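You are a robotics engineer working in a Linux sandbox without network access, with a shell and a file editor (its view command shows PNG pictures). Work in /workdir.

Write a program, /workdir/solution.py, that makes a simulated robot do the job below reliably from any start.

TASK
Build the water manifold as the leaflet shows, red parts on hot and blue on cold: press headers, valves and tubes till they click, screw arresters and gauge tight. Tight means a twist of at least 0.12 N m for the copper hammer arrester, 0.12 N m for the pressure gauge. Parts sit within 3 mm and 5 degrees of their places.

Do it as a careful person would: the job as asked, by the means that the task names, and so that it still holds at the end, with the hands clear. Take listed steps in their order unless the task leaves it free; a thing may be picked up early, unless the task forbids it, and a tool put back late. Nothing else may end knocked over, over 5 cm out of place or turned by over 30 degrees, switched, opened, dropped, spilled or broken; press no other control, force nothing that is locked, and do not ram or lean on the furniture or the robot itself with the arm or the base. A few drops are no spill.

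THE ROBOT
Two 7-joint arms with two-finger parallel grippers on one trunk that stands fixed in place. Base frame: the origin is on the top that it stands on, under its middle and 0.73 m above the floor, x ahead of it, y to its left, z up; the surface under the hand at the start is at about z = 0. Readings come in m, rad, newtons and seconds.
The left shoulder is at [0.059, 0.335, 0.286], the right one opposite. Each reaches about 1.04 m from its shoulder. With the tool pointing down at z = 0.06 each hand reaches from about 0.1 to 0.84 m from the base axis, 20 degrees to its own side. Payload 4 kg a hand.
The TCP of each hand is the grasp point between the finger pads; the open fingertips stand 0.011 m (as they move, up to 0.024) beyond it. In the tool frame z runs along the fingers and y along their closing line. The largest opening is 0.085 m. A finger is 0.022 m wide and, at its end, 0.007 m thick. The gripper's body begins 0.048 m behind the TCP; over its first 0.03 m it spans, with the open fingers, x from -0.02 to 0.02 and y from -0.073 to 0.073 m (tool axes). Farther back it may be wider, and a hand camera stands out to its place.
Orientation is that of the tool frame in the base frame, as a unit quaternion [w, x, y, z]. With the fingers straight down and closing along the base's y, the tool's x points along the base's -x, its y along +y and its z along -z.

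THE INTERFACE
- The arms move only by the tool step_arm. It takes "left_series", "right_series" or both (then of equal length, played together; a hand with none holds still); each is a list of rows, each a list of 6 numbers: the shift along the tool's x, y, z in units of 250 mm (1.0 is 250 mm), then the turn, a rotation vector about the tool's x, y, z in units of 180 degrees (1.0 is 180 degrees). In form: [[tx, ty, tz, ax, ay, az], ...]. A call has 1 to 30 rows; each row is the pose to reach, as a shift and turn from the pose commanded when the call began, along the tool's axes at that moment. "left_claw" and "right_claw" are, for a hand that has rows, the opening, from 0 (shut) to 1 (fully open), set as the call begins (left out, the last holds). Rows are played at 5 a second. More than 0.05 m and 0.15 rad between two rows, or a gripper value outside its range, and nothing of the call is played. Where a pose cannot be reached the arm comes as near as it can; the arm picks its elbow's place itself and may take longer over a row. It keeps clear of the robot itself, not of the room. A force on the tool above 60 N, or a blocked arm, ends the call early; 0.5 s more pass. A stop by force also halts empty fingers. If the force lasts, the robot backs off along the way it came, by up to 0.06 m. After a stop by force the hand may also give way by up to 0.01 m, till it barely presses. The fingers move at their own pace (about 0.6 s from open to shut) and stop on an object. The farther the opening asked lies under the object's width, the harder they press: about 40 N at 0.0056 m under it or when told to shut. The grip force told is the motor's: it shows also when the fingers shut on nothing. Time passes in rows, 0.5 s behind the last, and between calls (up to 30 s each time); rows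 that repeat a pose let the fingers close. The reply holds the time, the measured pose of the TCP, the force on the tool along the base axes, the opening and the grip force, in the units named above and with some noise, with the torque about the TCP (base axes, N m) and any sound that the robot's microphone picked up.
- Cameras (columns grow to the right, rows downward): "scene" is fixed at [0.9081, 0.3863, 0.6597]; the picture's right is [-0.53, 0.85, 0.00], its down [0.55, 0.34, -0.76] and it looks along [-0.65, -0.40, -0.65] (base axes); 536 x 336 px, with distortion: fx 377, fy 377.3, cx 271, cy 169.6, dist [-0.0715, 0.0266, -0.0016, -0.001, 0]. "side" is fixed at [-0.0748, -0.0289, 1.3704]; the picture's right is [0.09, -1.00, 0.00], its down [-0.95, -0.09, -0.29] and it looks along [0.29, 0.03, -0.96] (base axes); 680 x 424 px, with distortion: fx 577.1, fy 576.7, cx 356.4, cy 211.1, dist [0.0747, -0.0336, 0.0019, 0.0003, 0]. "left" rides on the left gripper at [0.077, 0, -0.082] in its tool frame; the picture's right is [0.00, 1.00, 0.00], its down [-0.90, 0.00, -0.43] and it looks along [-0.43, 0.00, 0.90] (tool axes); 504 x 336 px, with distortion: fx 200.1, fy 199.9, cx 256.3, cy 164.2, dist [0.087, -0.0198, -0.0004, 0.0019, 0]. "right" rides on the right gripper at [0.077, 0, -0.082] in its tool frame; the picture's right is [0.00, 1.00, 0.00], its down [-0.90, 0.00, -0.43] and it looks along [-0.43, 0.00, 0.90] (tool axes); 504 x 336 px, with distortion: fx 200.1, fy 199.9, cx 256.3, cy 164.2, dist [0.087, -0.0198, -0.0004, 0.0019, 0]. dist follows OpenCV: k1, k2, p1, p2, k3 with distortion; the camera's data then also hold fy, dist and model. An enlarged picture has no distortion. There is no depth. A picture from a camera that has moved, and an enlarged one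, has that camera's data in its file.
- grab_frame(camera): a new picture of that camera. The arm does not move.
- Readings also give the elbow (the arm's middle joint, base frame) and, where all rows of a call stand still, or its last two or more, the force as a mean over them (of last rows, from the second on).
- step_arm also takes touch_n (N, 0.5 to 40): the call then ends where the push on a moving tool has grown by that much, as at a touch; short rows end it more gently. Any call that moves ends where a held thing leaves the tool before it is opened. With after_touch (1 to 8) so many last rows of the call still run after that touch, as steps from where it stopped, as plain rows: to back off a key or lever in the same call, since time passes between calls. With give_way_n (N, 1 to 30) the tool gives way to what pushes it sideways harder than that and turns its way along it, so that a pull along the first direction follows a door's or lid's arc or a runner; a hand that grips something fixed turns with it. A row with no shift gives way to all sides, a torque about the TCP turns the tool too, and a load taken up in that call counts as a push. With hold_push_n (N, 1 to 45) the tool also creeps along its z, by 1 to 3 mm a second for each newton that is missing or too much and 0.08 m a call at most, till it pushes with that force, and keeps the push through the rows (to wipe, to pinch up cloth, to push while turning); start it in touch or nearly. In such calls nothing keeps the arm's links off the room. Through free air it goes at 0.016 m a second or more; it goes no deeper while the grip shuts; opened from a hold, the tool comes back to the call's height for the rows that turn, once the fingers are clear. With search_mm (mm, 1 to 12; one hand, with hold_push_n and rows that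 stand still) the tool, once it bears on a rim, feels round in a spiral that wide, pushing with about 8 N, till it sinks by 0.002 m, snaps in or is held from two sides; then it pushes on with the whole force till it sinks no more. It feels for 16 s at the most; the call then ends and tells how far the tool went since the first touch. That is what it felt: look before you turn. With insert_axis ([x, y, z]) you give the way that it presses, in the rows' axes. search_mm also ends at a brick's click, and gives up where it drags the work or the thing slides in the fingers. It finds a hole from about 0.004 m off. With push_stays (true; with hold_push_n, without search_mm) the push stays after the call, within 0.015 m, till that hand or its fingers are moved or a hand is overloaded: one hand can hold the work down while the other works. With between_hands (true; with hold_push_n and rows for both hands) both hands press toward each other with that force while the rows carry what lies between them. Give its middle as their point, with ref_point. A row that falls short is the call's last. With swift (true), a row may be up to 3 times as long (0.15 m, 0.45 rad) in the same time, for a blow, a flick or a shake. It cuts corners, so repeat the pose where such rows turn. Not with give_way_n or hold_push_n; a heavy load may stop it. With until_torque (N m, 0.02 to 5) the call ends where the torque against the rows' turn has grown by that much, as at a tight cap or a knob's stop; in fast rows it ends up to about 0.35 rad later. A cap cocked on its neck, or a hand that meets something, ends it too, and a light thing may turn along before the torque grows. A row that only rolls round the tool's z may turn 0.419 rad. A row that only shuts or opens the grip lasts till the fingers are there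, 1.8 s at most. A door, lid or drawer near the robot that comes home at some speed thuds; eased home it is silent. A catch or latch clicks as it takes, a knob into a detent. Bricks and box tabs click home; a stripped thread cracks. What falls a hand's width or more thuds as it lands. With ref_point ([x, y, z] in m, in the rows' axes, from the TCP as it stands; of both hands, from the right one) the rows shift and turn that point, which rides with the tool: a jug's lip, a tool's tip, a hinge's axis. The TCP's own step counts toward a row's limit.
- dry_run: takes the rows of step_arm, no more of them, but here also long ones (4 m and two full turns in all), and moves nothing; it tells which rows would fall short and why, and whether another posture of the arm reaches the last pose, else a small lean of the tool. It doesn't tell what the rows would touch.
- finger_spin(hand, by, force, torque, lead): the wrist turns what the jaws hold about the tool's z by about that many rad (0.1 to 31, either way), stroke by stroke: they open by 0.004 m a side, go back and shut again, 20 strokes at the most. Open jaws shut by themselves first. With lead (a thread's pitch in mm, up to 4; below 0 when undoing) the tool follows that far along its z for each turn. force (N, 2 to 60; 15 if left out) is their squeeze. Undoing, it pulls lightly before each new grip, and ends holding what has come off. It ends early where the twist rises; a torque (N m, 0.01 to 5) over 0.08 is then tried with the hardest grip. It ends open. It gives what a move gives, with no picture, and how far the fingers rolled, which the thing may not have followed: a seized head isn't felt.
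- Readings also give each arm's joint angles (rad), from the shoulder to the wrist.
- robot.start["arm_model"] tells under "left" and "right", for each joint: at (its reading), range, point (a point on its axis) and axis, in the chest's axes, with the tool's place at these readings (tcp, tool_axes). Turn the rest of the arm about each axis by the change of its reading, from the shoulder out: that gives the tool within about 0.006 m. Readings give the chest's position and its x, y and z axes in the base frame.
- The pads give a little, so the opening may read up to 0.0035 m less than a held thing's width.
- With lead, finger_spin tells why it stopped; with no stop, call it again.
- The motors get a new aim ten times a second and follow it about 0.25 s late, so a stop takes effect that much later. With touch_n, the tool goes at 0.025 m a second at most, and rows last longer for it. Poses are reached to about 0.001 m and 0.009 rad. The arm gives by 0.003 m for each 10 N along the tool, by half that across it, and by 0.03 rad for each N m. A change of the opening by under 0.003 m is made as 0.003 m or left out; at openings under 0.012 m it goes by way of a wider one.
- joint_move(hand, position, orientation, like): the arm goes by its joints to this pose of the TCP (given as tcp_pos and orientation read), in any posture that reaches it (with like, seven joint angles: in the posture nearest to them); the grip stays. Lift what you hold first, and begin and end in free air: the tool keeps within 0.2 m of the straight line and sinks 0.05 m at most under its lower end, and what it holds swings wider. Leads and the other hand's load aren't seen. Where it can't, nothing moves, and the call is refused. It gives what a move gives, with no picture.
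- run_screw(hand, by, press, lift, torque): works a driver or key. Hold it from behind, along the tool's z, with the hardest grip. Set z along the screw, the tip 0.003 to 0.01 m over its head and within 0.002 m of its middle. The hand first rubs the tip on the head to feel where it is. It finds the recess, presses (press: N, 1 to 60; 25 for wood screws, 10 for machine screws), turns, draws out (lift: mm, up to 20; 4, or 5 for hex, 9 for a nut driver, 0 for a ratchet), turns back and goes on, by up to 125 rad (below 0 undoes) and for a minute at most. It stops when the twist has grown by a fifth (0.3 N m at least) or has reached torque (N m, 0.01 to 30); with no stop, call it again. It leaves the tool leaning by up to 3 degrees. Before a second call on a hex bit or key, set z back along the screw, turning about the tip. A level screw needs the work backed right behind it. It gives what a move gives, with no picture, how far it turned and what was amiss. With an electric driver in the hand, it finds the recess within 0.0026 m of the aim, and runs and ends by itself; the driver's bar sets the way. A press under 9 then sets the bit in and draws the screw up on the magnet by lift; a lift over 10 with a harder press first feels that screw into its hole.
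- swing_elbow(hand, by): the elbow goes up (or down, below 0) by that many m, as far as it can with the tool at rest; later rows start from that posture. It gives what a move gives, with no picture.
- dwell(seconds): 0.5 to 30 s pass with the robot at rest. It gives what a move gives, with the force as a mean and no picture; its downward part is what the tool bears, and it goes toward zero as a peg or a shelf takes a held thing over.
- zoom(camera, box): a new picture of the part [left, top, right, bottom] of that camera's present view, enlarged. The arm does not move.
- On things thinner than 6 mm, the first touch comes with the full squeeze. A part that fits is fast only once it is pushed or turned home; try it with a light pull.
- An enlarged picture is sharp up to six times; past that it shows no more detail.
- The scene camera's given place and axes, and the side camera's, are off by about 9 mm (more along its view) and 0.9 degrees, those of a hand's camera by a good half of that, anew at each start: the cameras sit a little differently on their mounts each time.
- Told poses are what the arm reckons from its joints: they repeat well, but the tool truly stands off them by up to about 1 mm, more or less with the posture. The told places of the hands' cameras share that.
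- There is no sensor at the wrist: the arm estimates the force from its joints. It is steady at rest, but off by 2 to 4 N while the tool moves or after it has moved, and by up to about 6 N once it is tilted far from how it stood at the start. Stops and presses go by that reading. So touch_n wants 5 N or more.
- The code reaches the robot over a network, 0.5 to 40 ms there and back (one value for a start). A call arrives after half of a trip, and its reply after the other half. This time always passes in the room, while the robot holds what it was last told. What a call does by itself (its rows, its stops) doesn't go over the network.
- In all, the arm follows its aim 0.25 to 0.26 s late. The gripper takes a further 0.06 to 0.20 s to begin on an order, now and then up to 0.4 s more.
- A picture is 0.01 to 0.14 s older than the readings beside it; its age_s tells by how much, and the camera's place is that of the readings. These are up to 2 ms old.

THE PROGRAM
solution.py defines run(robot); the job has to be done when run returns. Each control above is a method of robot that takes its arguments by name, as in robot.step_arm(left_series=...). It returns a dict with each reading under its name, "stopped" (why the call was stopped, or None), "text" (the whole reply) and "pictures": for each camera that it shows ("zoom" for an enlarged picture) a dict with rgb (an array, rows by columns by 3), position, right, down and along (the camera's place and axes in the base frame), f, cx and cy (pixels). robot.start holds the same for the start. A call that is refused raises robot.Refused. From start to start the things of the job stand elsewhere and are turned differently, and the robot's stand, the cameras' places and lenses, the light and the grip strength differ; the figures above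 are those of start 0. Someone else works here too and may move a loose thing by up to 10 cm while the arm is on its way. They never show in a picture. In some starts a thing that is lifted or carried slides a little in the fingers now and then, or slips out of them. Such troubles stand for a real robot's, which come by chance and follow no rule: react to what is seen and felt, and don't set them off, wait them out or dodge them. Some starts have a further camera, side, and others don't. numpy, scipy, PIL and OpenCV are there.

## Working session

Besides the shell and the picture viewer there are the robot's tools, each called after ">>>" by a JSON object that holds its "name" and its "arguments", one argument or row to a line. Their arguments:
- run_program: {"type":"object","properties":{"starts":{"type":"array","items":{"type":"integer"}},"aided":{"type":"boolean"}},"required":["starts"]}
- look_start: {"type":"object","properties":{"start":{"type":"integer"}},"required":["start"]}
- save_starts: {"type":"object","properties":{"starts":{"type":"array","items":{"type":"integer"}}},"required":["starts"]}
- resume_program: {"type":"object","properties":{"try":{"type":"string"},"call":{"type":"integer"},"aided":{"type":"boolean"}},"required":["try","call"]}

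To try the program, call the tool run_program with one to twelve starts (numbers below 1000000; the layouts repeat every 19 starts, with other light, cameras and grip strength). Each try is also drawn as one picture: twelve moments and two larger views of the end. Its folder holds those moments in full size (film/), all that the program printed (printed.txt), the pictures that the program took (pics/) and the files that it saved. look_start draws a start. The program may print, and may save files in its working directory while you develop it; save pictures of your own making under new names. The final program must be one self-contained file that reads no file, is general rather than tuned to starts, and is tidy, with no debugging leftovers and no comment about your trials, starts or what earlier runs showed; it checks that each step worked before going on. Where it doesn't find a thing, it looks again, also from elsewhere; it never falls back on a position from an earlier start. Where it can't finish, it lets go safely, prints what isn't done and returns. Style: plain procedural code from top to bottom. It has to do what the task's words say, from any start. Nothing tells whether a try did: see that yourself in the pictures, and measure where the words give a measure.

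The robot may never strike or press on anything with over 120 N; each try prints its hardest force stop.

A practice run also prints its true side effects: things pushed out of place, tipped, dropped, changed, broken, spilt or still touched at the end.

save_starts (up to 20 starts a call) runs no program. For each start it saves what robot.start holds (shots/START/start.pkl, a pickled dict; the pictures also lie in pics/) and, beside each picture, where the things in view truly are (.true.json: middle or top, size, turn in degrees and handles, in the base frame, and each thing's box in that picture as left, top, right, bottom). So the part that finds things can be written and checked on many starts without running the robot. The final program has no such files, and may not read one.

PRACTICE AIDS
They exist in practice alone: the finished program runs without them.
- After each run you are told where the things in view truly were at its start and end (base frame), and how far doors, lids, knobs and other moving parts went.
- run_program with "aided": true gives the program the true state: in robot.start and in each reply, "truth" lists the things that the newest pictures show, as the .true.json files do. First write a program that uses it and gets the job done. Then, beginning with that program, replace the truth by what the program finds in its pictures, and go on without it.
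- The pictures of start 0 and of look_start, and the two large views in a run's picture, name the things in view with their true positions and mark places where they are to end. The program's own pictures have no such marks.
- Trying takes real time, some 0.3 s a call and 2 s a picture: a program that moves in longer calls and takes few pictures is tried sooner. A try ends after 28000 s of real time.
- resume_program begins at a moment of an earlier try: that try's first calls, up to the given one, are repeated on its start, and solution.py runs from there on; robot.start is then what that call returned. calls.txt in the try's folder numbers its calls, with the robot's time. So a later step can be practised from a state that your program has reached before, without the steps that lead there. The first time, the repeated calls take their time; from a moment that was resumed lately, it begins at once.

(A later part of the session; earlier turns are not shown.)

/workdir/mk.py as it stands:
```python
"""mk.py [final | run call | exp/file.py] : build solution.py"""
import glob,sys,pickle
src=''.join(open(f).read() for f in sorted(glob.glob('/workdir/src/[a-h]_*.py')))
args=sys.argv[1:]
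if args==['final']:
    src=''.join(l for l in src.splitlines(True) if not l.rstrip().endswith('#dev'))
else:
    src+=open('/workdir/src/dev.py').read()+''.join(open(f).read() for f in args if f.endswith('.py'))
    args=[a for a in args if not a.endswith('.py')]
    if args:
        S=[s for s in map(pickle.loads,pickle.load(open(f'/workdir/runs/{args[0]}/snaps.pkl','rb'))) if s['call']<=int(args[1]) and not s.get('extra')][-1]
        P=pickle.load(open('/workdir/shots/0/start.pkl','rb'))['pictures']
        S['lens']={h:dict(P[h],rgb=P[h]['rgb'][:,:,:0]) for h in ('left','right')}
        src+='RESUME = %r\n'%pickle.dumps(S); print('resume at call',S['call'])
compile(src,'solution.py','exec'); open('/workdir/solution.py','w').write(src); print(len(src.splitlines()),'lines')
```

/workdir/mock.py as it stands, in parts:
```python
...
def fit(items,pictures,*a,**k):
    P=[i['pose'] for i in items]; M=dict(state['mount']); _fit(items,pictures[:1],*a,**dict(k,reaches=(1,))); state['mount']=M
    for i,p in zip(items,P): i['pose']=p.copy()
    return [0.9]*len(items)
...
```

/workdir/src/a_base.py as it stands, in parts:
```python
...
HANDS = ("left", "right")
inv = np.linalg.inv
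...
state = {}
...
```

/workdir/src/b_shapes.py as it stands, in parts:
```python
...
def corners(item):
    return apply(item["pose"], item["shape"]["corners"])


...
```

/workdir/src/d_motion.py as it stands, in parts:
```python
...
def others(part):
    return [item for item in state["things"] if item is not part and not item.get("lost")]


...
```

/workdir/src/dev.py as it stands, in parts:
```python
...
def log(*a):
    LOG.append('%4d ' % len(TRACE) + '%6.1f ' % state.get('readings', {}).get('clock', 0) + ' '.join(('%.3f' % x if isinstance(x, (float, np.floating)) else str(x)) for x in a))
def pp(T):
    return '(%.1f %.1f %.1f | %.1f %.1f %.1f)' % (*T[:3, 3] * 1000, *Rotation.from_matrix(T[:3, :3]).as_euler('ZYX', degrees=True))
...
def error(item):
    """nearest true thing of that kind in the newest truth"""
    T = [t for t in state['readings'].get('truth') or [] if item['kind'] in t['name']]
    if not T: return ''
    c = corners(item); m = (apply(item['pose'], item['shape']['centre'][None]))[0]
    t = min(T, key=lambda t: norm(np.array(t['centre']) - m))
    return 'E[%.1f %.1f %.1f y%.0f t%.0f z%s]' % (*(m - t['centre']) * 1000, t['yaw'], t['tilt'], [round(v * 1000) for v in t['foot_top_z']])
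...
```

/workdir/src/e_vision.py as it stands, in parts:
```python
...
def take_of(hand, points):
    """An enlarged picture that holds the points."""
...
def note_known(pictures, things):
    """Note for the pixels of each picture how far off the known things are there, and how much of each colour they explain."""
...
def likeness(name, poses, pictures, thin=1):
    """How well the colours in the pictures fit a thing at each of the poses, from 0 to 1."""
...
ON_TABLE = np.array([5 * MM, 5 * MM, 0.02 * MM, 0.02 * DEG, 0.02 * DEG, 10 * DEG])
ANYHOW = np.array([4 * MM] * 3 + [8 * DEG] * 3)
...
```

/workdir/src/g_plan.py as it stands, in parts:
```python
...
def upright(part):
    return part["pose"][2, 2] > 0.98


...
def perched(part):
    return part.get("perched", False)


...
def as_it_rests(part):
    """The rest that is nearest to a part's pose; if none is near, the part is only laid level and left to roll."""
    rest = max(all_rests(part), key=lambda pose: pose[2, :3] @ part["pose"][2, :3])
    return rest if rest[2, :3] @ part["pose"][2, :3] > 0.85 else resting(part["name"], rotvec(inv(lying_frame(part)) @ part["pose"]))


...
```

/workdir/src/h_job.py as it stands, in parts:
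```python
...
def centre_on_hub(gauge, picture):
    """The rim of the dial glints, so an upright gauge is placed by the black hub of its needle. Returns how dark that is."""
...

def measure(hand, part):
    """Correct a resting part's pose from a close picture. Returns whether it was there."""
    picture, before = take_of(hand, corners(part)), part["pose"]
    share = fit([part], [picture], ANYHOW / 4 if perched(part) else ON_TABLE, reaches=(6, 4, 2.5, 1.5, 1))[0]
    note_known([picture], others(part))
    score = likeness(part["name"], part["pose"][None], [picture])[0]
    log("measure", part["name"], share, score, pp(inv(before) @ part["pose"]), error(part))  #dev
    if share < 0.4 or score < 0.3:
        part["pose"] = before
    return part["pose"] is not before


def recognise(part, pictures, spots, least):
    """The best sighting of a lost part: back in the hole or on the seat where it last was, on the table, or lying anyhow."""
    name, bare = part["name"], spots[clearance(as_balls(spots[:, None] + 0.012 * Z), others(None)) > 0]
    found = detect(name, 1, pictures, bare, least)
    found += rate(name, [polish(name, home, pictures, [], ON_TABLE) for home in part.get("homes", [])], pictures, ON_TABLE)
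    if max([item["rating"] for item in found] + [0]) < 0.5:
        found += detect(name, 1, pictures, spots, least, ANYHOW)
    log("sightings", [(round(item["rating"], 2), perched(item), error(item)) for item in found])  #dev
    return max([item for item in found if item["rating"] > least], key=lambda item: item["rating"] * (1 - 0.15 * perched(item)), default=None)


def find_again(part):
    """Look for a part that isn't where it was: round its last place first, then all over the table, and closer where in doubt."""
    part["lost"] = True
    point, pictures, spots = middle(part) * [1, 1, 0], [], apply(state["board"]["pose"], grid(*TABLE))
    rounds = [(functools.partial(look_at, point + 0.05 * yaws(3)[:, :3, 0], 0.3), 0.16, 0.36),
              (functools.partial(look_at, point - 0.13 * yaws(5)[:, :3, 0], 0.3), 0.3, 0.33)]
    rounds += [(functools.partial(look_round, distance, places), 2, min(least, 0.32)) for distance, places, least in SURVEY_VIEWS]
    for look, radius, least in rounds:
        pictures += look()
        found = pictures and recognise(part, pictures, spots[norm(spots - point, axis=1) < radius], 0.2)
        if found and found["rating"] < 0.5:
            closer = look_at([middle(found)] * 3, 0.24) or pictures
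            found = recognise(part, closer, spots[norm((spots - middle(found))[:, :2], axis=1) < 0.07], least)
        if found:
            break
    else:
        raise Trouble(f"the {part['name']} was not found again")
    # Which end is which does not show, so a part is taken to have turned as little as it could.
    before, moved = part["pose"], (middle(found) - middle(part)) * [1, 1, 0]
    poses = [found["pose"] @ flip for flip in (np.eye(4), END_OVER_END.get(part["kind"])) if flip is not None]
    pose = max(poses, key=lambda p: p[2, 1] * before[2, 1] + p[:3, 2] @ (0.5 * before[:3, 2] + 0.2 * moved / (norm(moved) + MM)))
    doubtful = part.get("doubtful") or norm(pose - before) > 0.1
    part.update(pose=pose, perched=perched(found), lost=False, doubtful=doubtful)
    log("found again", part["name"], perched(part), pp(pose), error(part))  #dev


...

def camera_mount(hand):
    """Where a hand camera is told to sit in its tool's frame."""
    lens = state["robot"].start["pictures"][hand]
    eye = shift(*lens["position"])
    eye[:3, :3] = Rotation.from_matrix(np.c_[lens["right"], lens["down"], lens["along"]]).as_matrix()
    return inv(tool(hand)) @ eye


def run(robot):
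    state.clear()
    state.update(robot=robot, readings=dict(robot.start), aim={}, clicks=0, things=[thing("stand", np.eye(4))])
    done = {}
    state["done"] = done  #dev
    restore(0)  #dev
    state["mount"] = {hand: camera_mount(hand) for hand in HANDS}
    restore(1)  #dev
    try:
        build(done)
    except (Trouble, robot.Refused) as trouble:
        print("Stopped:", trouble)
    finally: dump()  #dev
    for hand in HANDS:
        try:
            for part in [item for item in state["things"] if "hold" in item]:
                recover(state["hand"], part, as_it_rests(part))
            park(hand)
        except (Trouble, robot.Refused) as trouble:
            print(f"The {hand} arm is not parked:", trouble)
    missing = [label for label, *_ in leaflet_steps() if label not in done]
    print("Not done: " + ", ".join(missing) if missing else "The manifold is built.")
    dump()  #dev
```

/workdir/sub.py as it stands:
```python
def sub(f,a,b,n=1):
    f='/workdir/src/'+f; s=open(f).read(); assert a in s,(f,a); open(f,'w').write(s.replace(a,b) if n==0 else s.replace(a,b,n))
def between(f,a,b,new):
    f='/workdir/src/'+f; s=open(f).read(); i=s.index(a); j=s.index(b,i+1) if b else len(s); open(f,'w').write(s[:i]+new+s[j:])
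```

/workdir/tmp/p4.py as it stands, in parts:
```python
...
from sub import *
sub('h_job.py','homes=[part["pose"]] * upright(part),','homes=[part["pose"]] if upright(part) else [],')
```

```bash
cd /workdir && python - <<'E'
from sub import *
between('h_job.py','def measure(hand, part):','def recognise(','''def measure(hand, part):
    """Correct a resting part's pose from a close picture. Returns whether it was there."""
    picture, before = take_of(hand, corners(part)), part["pose"]
    if part["kind"] == "gauge" and upright(part):
        share = centre_on_hub(part, picture)
    else:
        share = fit([part], [picture], ANYHOW / 4 if perched(part) else ON_TABLE, reaches=(6, 4, 2.5, 1.5, 1))[0]
    note_known([picture], others(part))
    score = likeness(part["name"], part["pose"][None], [picture])[0]
    log("measure", part["name"], share, score, pp(inv(before) @ part["pose"]), error(part))  #dev
    least_share, least_score = (0.35, 0.22) if part.pop("just found", False) else (0.58, 0.3)
    if share < least_share or score < least_score:
        part["pose"] = before
    return part["pose"] is not before


''')
sub('h_job.py','''    part.update(pose=pose, perched=perched(found), lost=False, doubtful=doubtful)
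''','''    part.update(pose=pose, perched=perched(found), lost=False, doubtful=doubtful, just_found=True)
''')
sub('h_job.py','part.pop("just found", False)','part.pop("just_found", False)')
s=open('src/h_job.py').read()
a=s.index('    for hand in HANDS:\n        try:\n            for part in [item'); b=s.index('    missing = ')
s=s[:a]+'''    withdraw()
'''+s[b:]
s=s.replace('''def camera_mount(hand):''','''def withdraw():
    """Put down what is still held and fold both arms away."""
    jobs = [functools.partial(recover, state["hand"], part, as_it_rests(part)) for part in state["things"] if "hold" in part]
    for job in jobs + [functools.partial(park, hand) for hand in HANDS]:
        try:
            job()
        except (Trouble, state["robot"].Refused) as trouble:
            print("While withdrawing:", trouble)


def camera_mount(hand):''')
open('src/h_job.py','w').write(s)
E
tail -62 src/h_job.py; python mk.py; timeout 500 python mock.py 3 7 0.01 2>&1 | tail -4
```

```text
            if part.get("lost"):
                find_again(part)


# ---------------------------------------------------------------- the job

def leaflet_steps():
    """In order: what each step is called, its part, what that sits on, and its place there (valve handles to the front)."""
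    def on_port(label, name, colour, index):
        return label, name, f"{colour} header", shift(0, PORTS[colour][index] * MM, 0.034) @ turn(Z * np.pi)

    rows = [(colour, k) for colour in ("blue", "red") for k in (1, 2, 3)]
    return ([(f"{colour} header", f"{colour} header", "board", shift(ROW_X[colour] * MM, 0, 0.018)) for colour in ("blue", "red")]
            + [on_port("gauge", "gauge", "blue", 0), on_port("cold arrester", "arrester", "blue", 1), on_port("hot arrester", "arrester", "red", 0)]
            + [on_port(f"{colour} valve {k}", f"{colour} valve", colour, k - 4) for colour, k in rows]
            + [(f"{colour} tube {k}", f"{colour} tube", f"{colour} valve {k}", shift(z=0.042)) for colour, k in rows])


def build(done):
    if done: return resume_build(done)  #dev
    survey()
    make_room(leaflet_steps())
    done["board"] = state["board"]
    for label, name, seat, place in leaflet_steps():
        done[label] = mount(name, done[seat], place)


def withdraw():
    """Put down what is still held and fold both arms away."""
    jobs = [functools.partial(recover, state["hand"], part, as_it_rests(part)) for part in state["things"] if "hold" in part]
    for job in jobs + [functools.partial(park, hand) for hand in HANDS]:
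        try:
            job()
        except (Trouble, state["robot"].Refused) as trouble:
            print("While withdrawing:", trouble)


def camera_mount(hand):
    """Where a hand camera is told to sit in its tool's frame."""
    lens = state["robot"].start["pictures"][hand]
    eye = shift(*lens["position"])
    eye[:3, :3] = Rotation.from_matrix(np.c_[lens["right"], lens["down"], lens["along"]]).as_matrix()
    return inv(tool(hand)) @ eye


def run(robot):
    state.clear()
    state.update(robot=robot, readings=dict(robot.start), aim={}, clicks=0, things=[thing("stand", np.eye(4))])
    done = {}
    state["done"] = done  #dev
    restore(0)  #dev
    state["mount"] = {hand: camera_mount(hand) for hand in HANDS}
    restore(1)  #dev
    try:
        build(done)
    except (Trouble, robot.Refused) as trouble:
        print("Stopped:", trouble)
    finally: dump()  #dev
    withdraw()
    missing = [label for label, *_ in leaflet_steps() if label not in done]
    print("Not done: " + ", ".join(missing) if missing else "The manifold is built.")
    dump()  #dev
1821 lines
Trying again: the red valve slipped out of the fingers
Trying again: the left arm was stopped on its way: the held thing left the tool
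The manifold is built.
3 710 calls 17 done 199s
```

```bash
cd /workdir && ls && cat mk.py && python mk.py final && wc solution.py && python -m pyflakes solution.py; grep -n "#dev\|log(\|snap(\|VERBOSE" solution.py | head
```

```text
ba.py
errs.py
exp
geo.py
mk.py
mock.py
old
pics
runs
shots
show.py
solution.py
src
start0
sub.py
t1.py
t2.py
t3.py
t4.py
t5.py
t6.py
t7.py
t8.py
t9.py
tile.py
tmp
truths.py
vis.py
"""mk.py [final | run call | exp/file.py] : build solution.py"""
import glob,sys,pickle
src=''.join(open(f).read() for f in sorted(glob.glob('/workdir/src/[a-h]_*.py')))
args=sys.argv[1:]
if args==['final']:
    src=''.join(l for l in src.splitlines(True) if not l.rstrip().endswith('#dev'))
else:
    src+=open('/workdir/src/dev.py').read()+''.join(open(f).read() for f in args if f.endswith('.py'))
    args=[a for a in args if not a.endswith('.py')]
    if args:
        S=[s for s in map(pickle.loads,pickle.load(open(f'/workdir/runs/{args[0]}/snaps.pkl','rb'))) if s['call']<=int(args[1]) and not s.get('extra')][-1]
        P=pickle.load(open('/workdir/shots/0/start.pkl','rb'))['pictures']
        S['lens']={h:dict(P[h],rgb=P[h]['rgb'][:,:,:0]) for h in ('left','right')}
        src+='RESUME = %r\n'%pickle.dumps(S); print('resume at call',S['call'])
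compile(src,'solution.py','exec'); open('/workdir/solution.py','w').write(src); print(len(src.splitlines()),'lines')
1728 lines
 1728 11629 90440 solution.py
671:    fits = np.log((match + 0.3 * doubt) / (seen + doubt) + 0.03)
python3.13: No module named pyflakes
```

```bash
cd /workdir && sed -n 1,480p solution.py
```

```text
import functools
import itertools

import cv2
import numpy as np
from scipy.sparse.csgraph import dijkstra
from scipy.spatial import ConvexHull
from scipy.spatial.transform import Rotation

MM = 0.001
DEG = np.pi / 180
X, Y, Z = np.eye(3)
HANDS = ("left", "right")
inv = np.linalg.inv
norm = np.linalg.norm
state = {}


class Trouble(Exception):
    """A step did not work out."""


def shift(x=0.0, y=0.0, z=0.0):
    pose = np.eye(4)
    pose[:3, 3] = x, y, z
    return pose


def turn(vector):
    pose = np.eye(4)
    pose[:3, :3] = cv2.Rodrigues(np.asarray(vector, float))[0]
    return pose


def apply(pose, points):
    return points @ np.swapaxes(pose[..., :3, :3], -1, -2) + pose[..., None, :3, 3]


def rotvec(pose):
    return Rotation.from_matrix(pose[:3, :3]).as_rotvec()


def spins(axis, angles):
    """Rotation matrices about one coordinate axis (0, 1 or 2) for an array of angles."""
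    i, j = (axis + 1) % 3, (axis + 2) % 3
    result = np.zeros(np.shape(angles) + (3, 3))
    result[..., axis, axis] = 1
    result[..., i, i] = result[..., j, j] = np.cos(angles)
    result[..., j, i] = np.sin(angles)
    result[..., i, j] = -np.sin(angles)
    return result


def yaws(count):
    return np.array([turn(Z * 2 * np.pi * k / count) for k in range(count)])


def slants(count):
    """Turns that spread the z axis evenly over all directions."""
    return np.array([turn(Z * 2.39996 * k) @ turn(Y * np.arccos(1 - 2 * k / (count - 1))) for k in range(count)])


DOWN = turn(Y * np.pi)


# ---------------------------------------------------------------- what things look like (mm)

def solid(points, colour, round_=False, sharp=True):
    """A convex piece of a thing. Only sharp pieces are used for measuring outlines."""
    hull = ConvexHull(np.asarray(points, float) * MM)
    return dict(points=hull.points[hull.vertices], faces=hull.points[hull.simplices], normals=hull.equations[:, :3],
                planes=np.unique(hull.equations.round(6), axis=0), centre=(hull.max_bound + hull.min_bound) / 2,
                half=(hull.max_bound - hull.min_bound) / 2, colour=colour, round=round_, sharp=sharp)


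def block(xs, ys, zs, colour=None, radius=0.0, sharp=True):
    inner = np.array(list(itertools.product(*[(min(a) + radius, max(a) - radius) for a in (xs, ys, zs)])))
    ball = np.array([d / norm(d) for d in np.array(list(itertools.product((-1.0, 0, 1), repeat=3))) if d.any()])
    return solid((inner[:, None] + radius * ball).reshape(-1, 3), colour, sharp=sharp)


def lathe(profile, colour=None, x=0.0, y=0.0, sides=32, sharp=True):
    angles = np.arange(sides) * 2 * np.pi / sides
    return solid([(x + r * np.cos(a), y + r * np.sin(a), z) for z, r in profile for a in angles], colour, True, sharp)


def spread(pieces, solids):
    """Points spread over these pieces where they are outside all the solids, and the normals there."""
    random, faces = np.random.default_rng(0), np.concatenate([piece["faces"] for piece in pieces])
    area = norm(np.cross(faces[:, 1] - faces[:, 0], faces[:, 2] - faces[:, 0]), axis=1)
    chosen = random.choice(len(faces), 400, p=area / area.sum())
    points = (faces[chosen] * random.dirichlet([1, 1, 1], 400)[..., None]).sum(1)
    normals = np.concatenate([piece["normals"] for piece in pieces])[chosen]
    outer = np.all([((points + MM * normals) @ s["planes"][:, :3].T + s["planes"][:, 3]).max(1) > 0 for s in solids], axis=0)
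    return points[outer], normals[outer]


def shape(*solids):
    hull = np.concatenate([piece["points"] for piece in solids])
    centre = (hull.max(0) + hull.min(0)) / 2
    return dict(solids=solids, corners=hull, centre=centre, radius=norm(hull - centre, axis=1).max(),
                skin=np.r_[spread(solids, solids)[0][:140], [piece["centre"] for piece in solids]])


PORTS = {"red": (-82.5, -27.5, 27.5, 82.5), "blue": (-110, -55, 0, 55, 110)}
HEADER_END = {"red": 116, "blue": 143.5}
ROW_X = {"red": -43, "blue": 43}
RACK_SLOTS = (-60, 0, 60)


def header_shape(colour):
    """Origin under the middle, the three copper stubs toward +y, the brass studs toward -y."""
    ports, end = PORTS[colour], HEADER_END[colour]
    return shape(block((-15, 15), (-end, end), (0, 30), "dark", 3),
                 *[block((-15.3, 15.3), (y + 26, y + 29), (0, 30.3), colour, 1.4, sharp=False) for y in ports[:-1]],
                 *[lathe([(30, 12.2), (34, 12.2)], "brass", y=y, sides=6) for y in ports],
                 *[lathe([(34, 5.8), (44, 5.8)], "brass", y=y) for y in ports[:-3]],
                 *[lathe([(34, 7.9), (49.5, 7.9), (51, 6.4)], "copper", y=y) for y in ports[-3:]])


def valve_shape(colour):
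    """The handle points along +x."""
    return shape(lathe([(0, 12.45), (3, 12.45)]), lathe([(57, 12.45), (60, 12.45)]),
                 lathe([(3, 12.7), (19, 12.7), (24, 9.3)], "brass"), lathe([(36, 9.3), (41, 12.7), (57, 12.7)], "brass"),
                 block((-10.5, 10.5), (-10.5, 10.5), (22.5, 37.5), "brass", 2.5),
                 block((10, 18), (-4.8, 4.8), (25.2, 34.8), "brass", 2, sharp=False),
                 block((17.8, 25.2), (-5.9, 5.9), (12, 48), colour, 3))


def plank(x, y, top):
    """A piece of wood. It is measured by the edges of its top, for its foot lies in shadow."""
    return block((-x, x), (-y, y), (top - 0.2, top), "wood"), block((-x, x), (-y, y), (0, top - 0.2), sharp=False)


def clip_solids(colour, end):
    x, y = ROW_X[colour], end * HEADER_END[colour]
    return [block((x - 19.9, x - 15.5), (y - end * 21.7, y), (15.5, 34.3), colour, sharp=False),
            block((x + 15.5, x + 19.9), (y - end * 21.7, y), (15.5, 34.3), colour, sharp=False),
            block((x - 19.9, x + 19.9), (y + end * 0.5, y + end * 4.4), (15.5, 34.3), colour, sharp=False),
            block((x - 19.9, x + 19.9), (y - end * 21.7, y + end * 4.4), (15.5, 18), colour, sharp=False)]


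SHAPES = {
    "board": shape(*plank(80, 165, 15.5), *[s for colour in ROW_X for end in (-1, 1) for s in clip_solids(colour, end)]),
    "rack": shape(*plank(90, 20, 26)),
    "gauge": shape(lathe([(0, 11.7), (13, 11.7)], "brass"), lathe([(13, 8), (27, 8)], "brass"),
                   lathe([(27, 24), (46, 24), (47.7, 22.3)], sharp=False), lathe([(47.7, 22), (48, 22)], "white")),
    "arrester": shape(lathe([(0, 11.5), (13, 11.5)], "brass", sharp=False), lathe([(13, 6.5), (17, 6.5)], "brass"),
                      lathe([(17, 8), (22, 13.45), (92.3, 13.45), (99.5, 8.9)], "copper")),
}
for tint in PORTS:
    SHAPES[tint + " header"] = header_shape(tint)
    SHAPES[tint + " valve"] = valve_shape(tint)
    SHAPES[tint + " tube"] = shape(lathe([(0, 7), (2, 8), (88, 8), (90, 7)], tint), lathe([(-0.1, 5.8), (0, 5.8)]), lathe([(90, 5.8), (90.1, 5.8)]))
    SHAPES[tint + " rack"] = shape(*SHAPES["rack"]["solids"], *[lathe([(26, 8), (94, 8), (96, 7)], tint, x=x) for x in RACK_SLOTS])

# The robot's own mast and arm bases in the base frame; round the board, the leaflet and the neighbouring work.
SHAPES["stand"] = shape(lathe([(0, 52), (60, 52)]), block((-90, 85), (-32, 32), (35, 100)), block((-300, 30), (-30, 30), (100, 900)),
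                        *[lathe([(z0, r), (z1, r)], x=60, y=y) for y in (-330, 330) for z0, z1, r in ((0, 170, 49), (170, 370, 62))])
SHAPES["leaflet"] = shape(block((0, 0.5), (-211, 211), (0, 308), "white"), block((0.5, 150), (-217, 217), (-6, 308), sharp=False))
SHAPES["neighbours"] = shape(block((171, 248), (-1000, -393), (0, 14)), block((171, 248), (-1000, -410), (0, 47)),
                             block((255, 440), (-1000, -530), (0, 270)), block((-30, 130), (-1000, -435), (0, 10)))
SHAPES["unknown"] = shape(lathe([(0, 30), (30, 30)]))
LEAFLET_PLACE = shift(0.234, 0, 0.005) @ turn(Y * 33.7 * DEG)
TABLE = np.array([[-0.36, -0.56], [0.435, 0.368]])


def thing(name, pose):
    return dict(name=name, kind=name.split()[-1], shape=SHAPES[name], pose=pose)


def middle(item):
    return apply(item["pose"], item["shape"]["centre"][None])[0]


def corners(item):
    return apply(item["pose"], item["shape"]["corners"])


def on_table(points, margin):
    return (np.abs(apply(inv(state["board"]["pose"]), points)[..., :2] - TABLE.mean(0)) < np.ptp(TABLE, axis=0) / 2 - margin).all(-1)


def fingertip(width):
    """How far the fingertips stand beyond the TCP at this opening."""
    return np.sqrt(0.05715 ** 2 - (width / 2 - 0.0047) ** 2) - 0.0324


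FINGER_POINTS = 48


def gripper_balls(width):
    """Balls (x, y, z, radius in the tool frame) that stand for the hand, with more margin away from the fingers."""
    y, z = width / 2 / MM, fingertip(width) / MM
    finger = [(x, y + out, z - back, 0) for x in (-11, -4, 4, 11)
              for out, back in ((0, 0), (7, 0), (13, 6), (13, 18), (13, 30), (0, 18))]
    links = [(x, *ball) for x in (-9, 9) for ball in ((y + 11, z - 38, 10), (y + 23, z - 48, 11), (y / 2 + 40, -55, 13), (59, -76, 14))]
    links += [(0, 23, -69, 22), (0, 23, -88, 24), (-38, 12, -103, 24), (55, 25, -155, 28)]
    body = [(0, 0, -69, 22), (0, 0, -115, 43), (0, 0, -148, 44), (55, 0, -115, 18), (81.5, 0, -100, 26)]
    body += [(0, 0, -back, 56) for back in (190, 230, 270, 310)]
    return np.concatenate([np.multiply(half, [1, side, 1, 1]) for half in (finger, links) for side in (1, -1)] + [body]) * MM


def gripper_thing(pose, width):
    """The fingers as a hand camera sees them."""
    y, z = width / 2 / MM, fingertip(width) / MM
    pad = list(itertools.product((-11, 11), (y, y + 7), (z - 37.5, z - 0.7)))
    back = [(x, *p) for x in (-7.5, 7.5) for p in ((y + 1, z - 1), (y + 7, z - 1), (y + 13.5, z - 7), (y + 13.5, z - 38), (y + 1, z - 38))]
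    link = [(x, *p) for x in (-20, 20) for p in ((y, z - 42), (y + 16, z - 33), (y + 34, z - 45), (72, -80), (0, -50))]
    return dict(pose=pose, shape=dict(solids=[solid(np.multiply(p, [1, side, 1]), "pad" if p is pad else None, sharp=p is pad)
                                              for p in (pad, back, link) for side in (-1, 1)]))


def clearance(balls, things):
    """Least gap between each set of balls (..., n, 4) and the things or the table top."""
    points, radii = balls[..., :3].reshape(-1, 3), balls[..., 3].ravel()
    gap = np.minimum(points[:, 2] + 0.004 - radii, 0.05)
    for item in things:
        near = np.flatnonzero(norm(points - middle(item), axis=1) < item["shape"]["radius"] + radii + 0.04)
        local = apply(inv(item["pose"]), points[near])
        for piece in item["shape"]["solids"] if len(near) else ():
            out = np.abs(local - piece["centre"])
            if piece["round"]:
                out = np.c_[norm(out[:, :2], axis=1), np.full(len(out), -1.0), out[:, 2]]
            out = out - piece["half"]
            gap[near] = np.minimum(gap[near], norm(np.maximum(out, 0), axis=1) + np.minimum(out.max(1), 0) - radii[near])
    return gap.reshape(balls.shape[:-1]).min(-1)


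def as_balls(points, radius=0.0):
    return np.concatenate([points, np.full(points.shape[:-1] + (1,), radius)], -1)


def place_balls(poses, balls):
    centres = apply(poses, balls[:, :3])
    return np.concatenate([centres, np.broadcast_to(balls[:, 3:], centres.shape[:-1] + (1,))], -1)


# ---------------------------------------------------------------- the arms

UPPER_ARM, FOREARM, HAND = 0.4208, 0.3143, 0.3095
SIDE = {"left": 1, "right": -1}
SHOULDER = {hand: np.array([0.06, 0.33 * side, 0.286]) for hand, side in SIDE.items()}
JOINT_SIGNS = {"left": np.array([-1, 1, 1, 1, 1, 1, 1]), "right": np.array([1, 1, -1, 1, -1, 1, -1])}
JOINT_LOW = np.array([-3.054, -2.199, -3.054, 0.035, -3.054, -2.042, -3.054])
JOINT_HIGH = np.array([3.054, 2.199, 3.054, 2.531, 3.054, 2.042, 3.054])
FLANGE = np.diag([-1.0, -1.0, 1.0])


def link_offset(hand, shoulder_axes, elbow_axes):
    """The links of an arm stand a little to the side of each other."""
    return SIDE[hand] * (0.0117 * shoulder_axes[..., 1] - 0.0131 * elbow_axes[..., 1])


def forward(hand, joints):
    """Tool poses for an array of joint angles, and balls that stand for the upper arm and forearm."""
    a = np.moveaxis(joints * JOINT_SIGNS[hand], -1, 0)
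    upper = spins(2, a[0]) @ spins(1, a[1])
    fore = upper @ spins(2, a[2]) @ spins(1, a[3])
    axes = fore @ spins(2, a[4]) @ spins(1, a[5]) @ spins(2, a[6]) @ FLANGE
    elbow = SHOULDER[hand] + UPPER_ARM * upper[..., 2]
    wrist = elbow + FOREARM * fore[..., 2] + link_offset(hand, upper, fore)
    pose = np.zeros(axes.shape[:-2] + (4, 4))
    pose[..., :3, :3], pose[..., :3, 3], pose[..., 3, 3] = axes, wrist + HAND * axes[..., 2], 1
    links = [elbow + k * (SHOULDER[hand] - elbow) for k in (0, 0.2, 0.4, 0.6)] + [elbow + k * (wrist - elbow) for k in (0.25, 0.5, 0.75)]
    return pose, as_balls(np.stack(links, -2), 0.07)


def postures(hand, poses):
    """Joint angles for each tool pose, over elbow places and both wrist bends, and how awkward each is."""
    poses = poses.reshape(-1, 1, 4, 4)
    swivel, offset = np.linspace(-1.5, 1.5, 13)[:, None], 0
    for _ in range(2):
        line = poses[..., :3, 3] - HAND * poses[..., :3, 2] - SHOULDER[hand] - offset
        span = norm(line, axis=-1, keepdims=True)
        line = line / span
        up = Z - 0.2 * X - line * (line @ (Z - 0.2 * X))[..., None]
        up /= norm(up, axis=-1, keepdims=True)
        along = np.clip((UPPER_ARM ** 2 - FOREARM ** 2 + span ** 2) / (2 * span), -UPPER_ARM, UPPER_ARM)
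        elbow = along * line + np.sqrt(UPPER_ARM ** 2 - along ** 2) * (np.cos(swivel) * up + np.sin(swivel) * np.cross(line, up))
        ahead = np.where((elbow * line)[..., :2].sum(-1) > 0, 1, -1)
        a1 = np.arctan2(ahead * elbow[..., 1], ahead * elbow[..., 0])
        a2 = ahead * np.arccos(np.clip(elbow[..., 2] / UPPER_ARM, -1, 1))
        upper = spins(2, a1) @ spins(1, a2)
        forearm = np.einsum("...ji,...j->...i", upper, span * line - elbow)
        a3 = np.arctan2(forearm[..., 1], forearm[..., 0])
        a4 = np.arctan2(norm(forearm[..., :2], axis=-1), forearm[..., 2])
        fore = upper @ spins(2, a3) @ spins(1, a4)
        offset = link_offset(hand, upper, fore)
    rest = np.swapaxes(fore, -1, -2) @ poses[..., :3, :3] @ FLANGE
    joints, costs = [], []
    for bend in (1, -1):
        a5 = np.arctan2(bend * rest[..., 1, 2], bend * rest[..., 0, 2])
        a6 = bend * np.arccos(np.clip(rest[..., 2, 2], -1, 1))
        a7 = np.arctan2(bend * rest[..., 2, 1], -bend * rest[..., 2, 0])
        joints.append(np.stack([a1, a2, a3, a4, a5, a6, a7], -1) * JOINT_SIGNS[hand])
        room = np.minimum(joints[-1] - JOINT_LOW, JOINT_HIGH - joints[-1]) / [0.3, 0.2, 0.3, 0.12, 0.3, 0.2, 0.25]
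        cost = 0.4 * swivel[:, 0] ** 2 + 0.15 * (a3 ** 2 + a5 ** 2) + 0.05 * a1 ** 2 + 0.4 * (bend < 0)
        cost = cost + 4 * (np.maximum(1 - room, 0) ** 2).sum(-1) + 30 * np.maximum(span[..., 0] - 0.69, 0)
        cost = cost + 10 * np.maximum(-0.15 - elbow[..., 0], 0) + 10 * np.maximum(0.1 - elbow[..., 2], 0)
        costs.append(np.where((room.min(-1) > 0.15) & (span[..., 0] < 0.727), cost, np.inf))
    return np.concatenate(joints, 1), np.concatenate(costs, 1)


# ---------------------------------------------------------------- moving

def call(control, **arguments):
    """Use a control of the robot and keep its readings."""
    reply = getattr(state["robot"], control)(**arguments)
    state["readings"].update(reply)
    state["clicks"] += "snap" in str(reply.get("heard")) or "click" in str(reply.get("heard"))
    return reply


def reading(hand, name):
    return np.array(state["readings"][f"{hand}_{name}"], float)


def tool(hand):
    pose = shift(*reading(hand, "tcp_pos"))
    pose[:3, :3] = Rotation.from_quat(np.roll(reading(hand, "orientation"), -1)).as_matrix()
    return pose


def aim(hand):
    """The commanded pose; after a stop or a push it is not known, and the measured one stands in."""
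    return state["aim"].get(hand, tool(hand))


def step(hand, change, stride=0.03, rests=0, **options):
    """Move the tool straight by a change of pose given in its own axes."""
    offset, rotation = change[:3, 3], rotvec(change)
    count = int(np.clip(np.ceil(max(norm(offset) / stride, norm(rotation) / 0.12)), 1, 30 - rests))
    rows = [np.r_[offset / 0.25, rotation / np.pi] * min(k / count, 1) for k in range(1, count + rests + 1)]
    before = state["aim"].pop(hand, None)
    reply = call("step_arm", **{hand + "_series": np.array(rows).tolist()}, **options)
    if before is not None and not reply["stopped"] and "hold_push_n" not in options and "out of reach" not in reply["text"]:
        state["aim"][hand] = before @ change
    return reply


def move(hand, pose, **options):
    return step(hand, inv(aim(hand)) @ pose, **options)


def rise(hand, height, **options):
    return move(hand, shift(z=height) @ aim(hand), **options)


def open_to(hand, width):
    """Set the fingers and return the opening that they came to."""
    step(hand, np.eye(4), **{hand + "_claw": float(np.clip(width / 0.085, 0, 1))})
    return float(reading(hand, "gripper_width"))


def others(part):
    return [item for item in state["things"] if item is not part and not item.get("lost")]


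def other_hand(hand):
    return HANDS[hand == "left"]


def other_arm(hand):
    other = other_hand(hand)
    pose, links = forward(other, reading(other, "joint angles"))
    balls = np.r_[links, [[*(pose[:3, 3] - back * pose[:3, 2]), 0.08] for back in (0.03, 0.13, 0.22, 0.31)]]
    columns = [dict(centre=ball[:3], half=np.full(3, ball[3]), round=True) for ball in balls]
    return dict(pose=np.eye(4), shape=dict(solids=columns, centre=np.zeros(3), radius=2))


def stretch_is_clear(hand, start, goal, balls, things):
    """Check a straight stretch in joint space; near its ends it may be as tight as the ends are."""
    poses, links = forward(hand, np.linspace(start, goal, int(np.abs(goal - start).max() / 0.04) + 4))
    gap = clearance(place_balls(poses, balls), things)
    needed = np.full(len(gap), 0.025)
    for end in (0, -1):
        needed = np.minimum(needed, min(gap[end], 0.02) - 0.002 + 0.1 * norm(poses[:, :3, 3] - poses[end, :3, 3], axis=1))
    if (gap <= needed).any():
        return False
    gap = clearance(links[:, [0, 1, 2, 4, 5, 6]], things)
    return (gap > min(gap[0] - 0.003, 0)).all()


def nearest_postures(hand, poses, joints):
    """For each tool pose the posture nearest to the given one, and how far the joints turn to it."""
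    options, cost = postures(hand, poses)
    change = np.abs(options - joints).max(-1) + np.where(np.isfinite(cost), 0, np.inf)
    return options[np.arange(len(options)), change.argmin(1)], change.min(1)


def exits(hand, joints, balls, things):
    """The posture itself and those that the tool gets to from it in a straight line, up or backward, with the distances."""
    pose = forward(hand, joints)[0]
    least = min(clearance(place_balls(pose[None], balls), things)[0] - 0.001, 0.003)
    ways = [(0.0, joints)]
    for way in (Z, -pose[:3, 2])[:1 + (pose[2, 2] > -0.98)]:
        line = np.array([shift(*way * 0.01 * k) @ pose for k in range(29)])
        clear = np.minimum.accumulate(clearance(place_balls(line, balls), things)) > least
        posture = joints
        for k in (2, 5, 9, 14, 20, 28):
            (posture,), (change,) = nearest_postures(hand, line[k], posture)
            if not clear[k] or change > 0.7:
                break
            ways.append((0.01 * k, posture))
    return ways


def waypoints(hand, start, goal, balls, things):
    """Postures in free air between start and goal: beside the straight line as low as they can be, above it, and at random."""
    ends = forward(hand, np.array([start, goal]))[0][:, :3, 3] * [1, 1, 0]
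    offsets = np.r_[np.zeros((1, 3)), 0.11 * yaws(6)[:, :3, 0], 0.22 * yaws(8)[:, :3, 0]]
    found = [(start + goal) / 2 + np.random.default_rng(0).normal(0, 0.4, (30, 7))]
    for share in np.linspace(0, 1, 5):
        between = start + share * (goal - start)
        poses = np.tile(forward(hand, between)[0], (len(offsets), 16, 1, 1))
        poses[..., :3, 3] = ends[0] + share * (ends[1] - ends[0]) + offsets[:, None] + np.linspace(0.05, 0.425, 16)[:, None] * Z
        lowest = (clearance(place_balls(poses, balls), things) > 0.027).argmax(1)
        joints, change = nearest_postures(hand, np.r_[poses[np.arange(len(offsets)), lowest], poses[0, 4::3]], between)
        found.append(joints[change < 1.2])
    found = np.clip(np.concatenate(found), JOINT_LOW + 0.05, JOINT_HIGH - 0.05)
    return found[clearance(place_balls(forward(hand, found)[0], balls), things) > 0.02]


def find_way(hand, start, goal, balls, things, laden, further):
    """Postures from start to goal: straight out (by some steps further, if asked), through the air in joint space and straight in.
    A load is carried low and over the bare table where that can be done."""
    outs, ins = (ways[min(further, len(ways) - 1):] for ways in (exits(hand, end, balls, things) for end in (start, goal)))
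    for (_, a), (_, b) in sorted(itertools.product(outs, ins), key=lambda pair: pair[0][0] + pair[1][0]):
        if not laden and stretch_is_clear(hand, a, b, balls, things):
            return [a, b]
    nodes = np.r_[[joints for _, joints in outs + ins], waypoints(hand, start, goal, balls, things)]
    first, second = np.triu_indices(len(nodes), 1)
    poses = forward(hand, np.linspace(nodes[first], nodes[second], 9, axis=1))[0]
    line, risk = poses[..., :3, 3], 1
    if laden:
        crowded = clearance(as_balls(line[:, 1:, None] * [1, 1, 0] + 0.025 * Z, 0.02), things) < 0
        risk = 1 + line[:, 1:, 2] / 0.05 + 6 * (crowded | ~on_table(line[:, 1:], 0.05))
    cost = (norm(np.diff(line, axis=1), axis=2) * risk).sum(1) + 0.1 * np.abs(nodes[first] - nodes[second]).max(1) + 0.05
    cost[clearance(place_balls(poses[:, 2:-2:2], balls[::11]), things).min(1) < 0] = np.inf
    graph = np.full((len(nodes) + 2,) * 2, np.inf)
    graph[first, second] = graph[second, first] = cost
    graph[-2, :len(outs)] = [0.01 + 5 * distance for distance, _ in outs]
    graph[len(outs):len(outs + ins), -1] = [0.01 + 5 * distance for distance, _ in ins]
    checked = set()
    for _ in range(400):
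        before, path = dijkstra(graph, indices=len(nodes), return_predecessors=True)[1], [len(nodes) + 1]
        while before[path[0]] >= 0:
            path.insert(0, before[path[0]])
        for a, b in zip(path[1:-2], path[2:-1]):
            if (a, b) not in checked and not stretch_is_clear(hand, nodes[a], nodes[b], balls, things):
                graph[a, b] = graph[b, a] = np.inf
                break
            checked.add((a, b))
        else:
            return list(nodes[path[1:-1]])
    return []


def go_to_posture(hand, start, joints, pose=None):
    """One straight stretch in joint space, halved where the tool would swing wide or dip."""
    line = forward(hand, np.linspace(start, joints, 11))[0][:, :3, 3]
    if norm(line - np.linspace(line[0], line[-1], 11), axis=1).max() > 0.15 or line[:, 2].min() < line[[0, -1], 2].min() - 0.035:
        go_to_posture(hand, start, (start + joints) / 2)
        start = (start + joints) / 2
        return go_to_posture(hand, start, joints, pose)
    pose = forward(hand, joints)[0] if pose is None else pose
    quaternion = np.roll(Rotation.from_matrix(pose[:3, :3]).as_quat(), 1)
    reply = call("joint_move", hand=hand, position=pose[:3, 3].tolist(), orientation=quaternion.tolist(), like=joints.tolist())
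    state["aim"][hand] = pose
    if reply["stopped"] or norm(tool(hand)[:3, 3] - pose[:3, 3]) > 0.01:
        del state["aim"][hand]
        raise Trouble(f"the {hand} arm was stopped on its way: {reply['stopped']}")


def glide(hand, pose, balls, things):
    """Go straight to a pose, feeling the way where it is narrow."""
    narrow = clearance(place_balls(np.linspace(aim(hand), pose, 12), balls), things).min() < 0.008
    if move(hand, pose, stride=0.02, **dict(touch_n=14) if narrow else {})["stopped"]:
        raise Trouble(f"the {hand} hand met something on its way")
```

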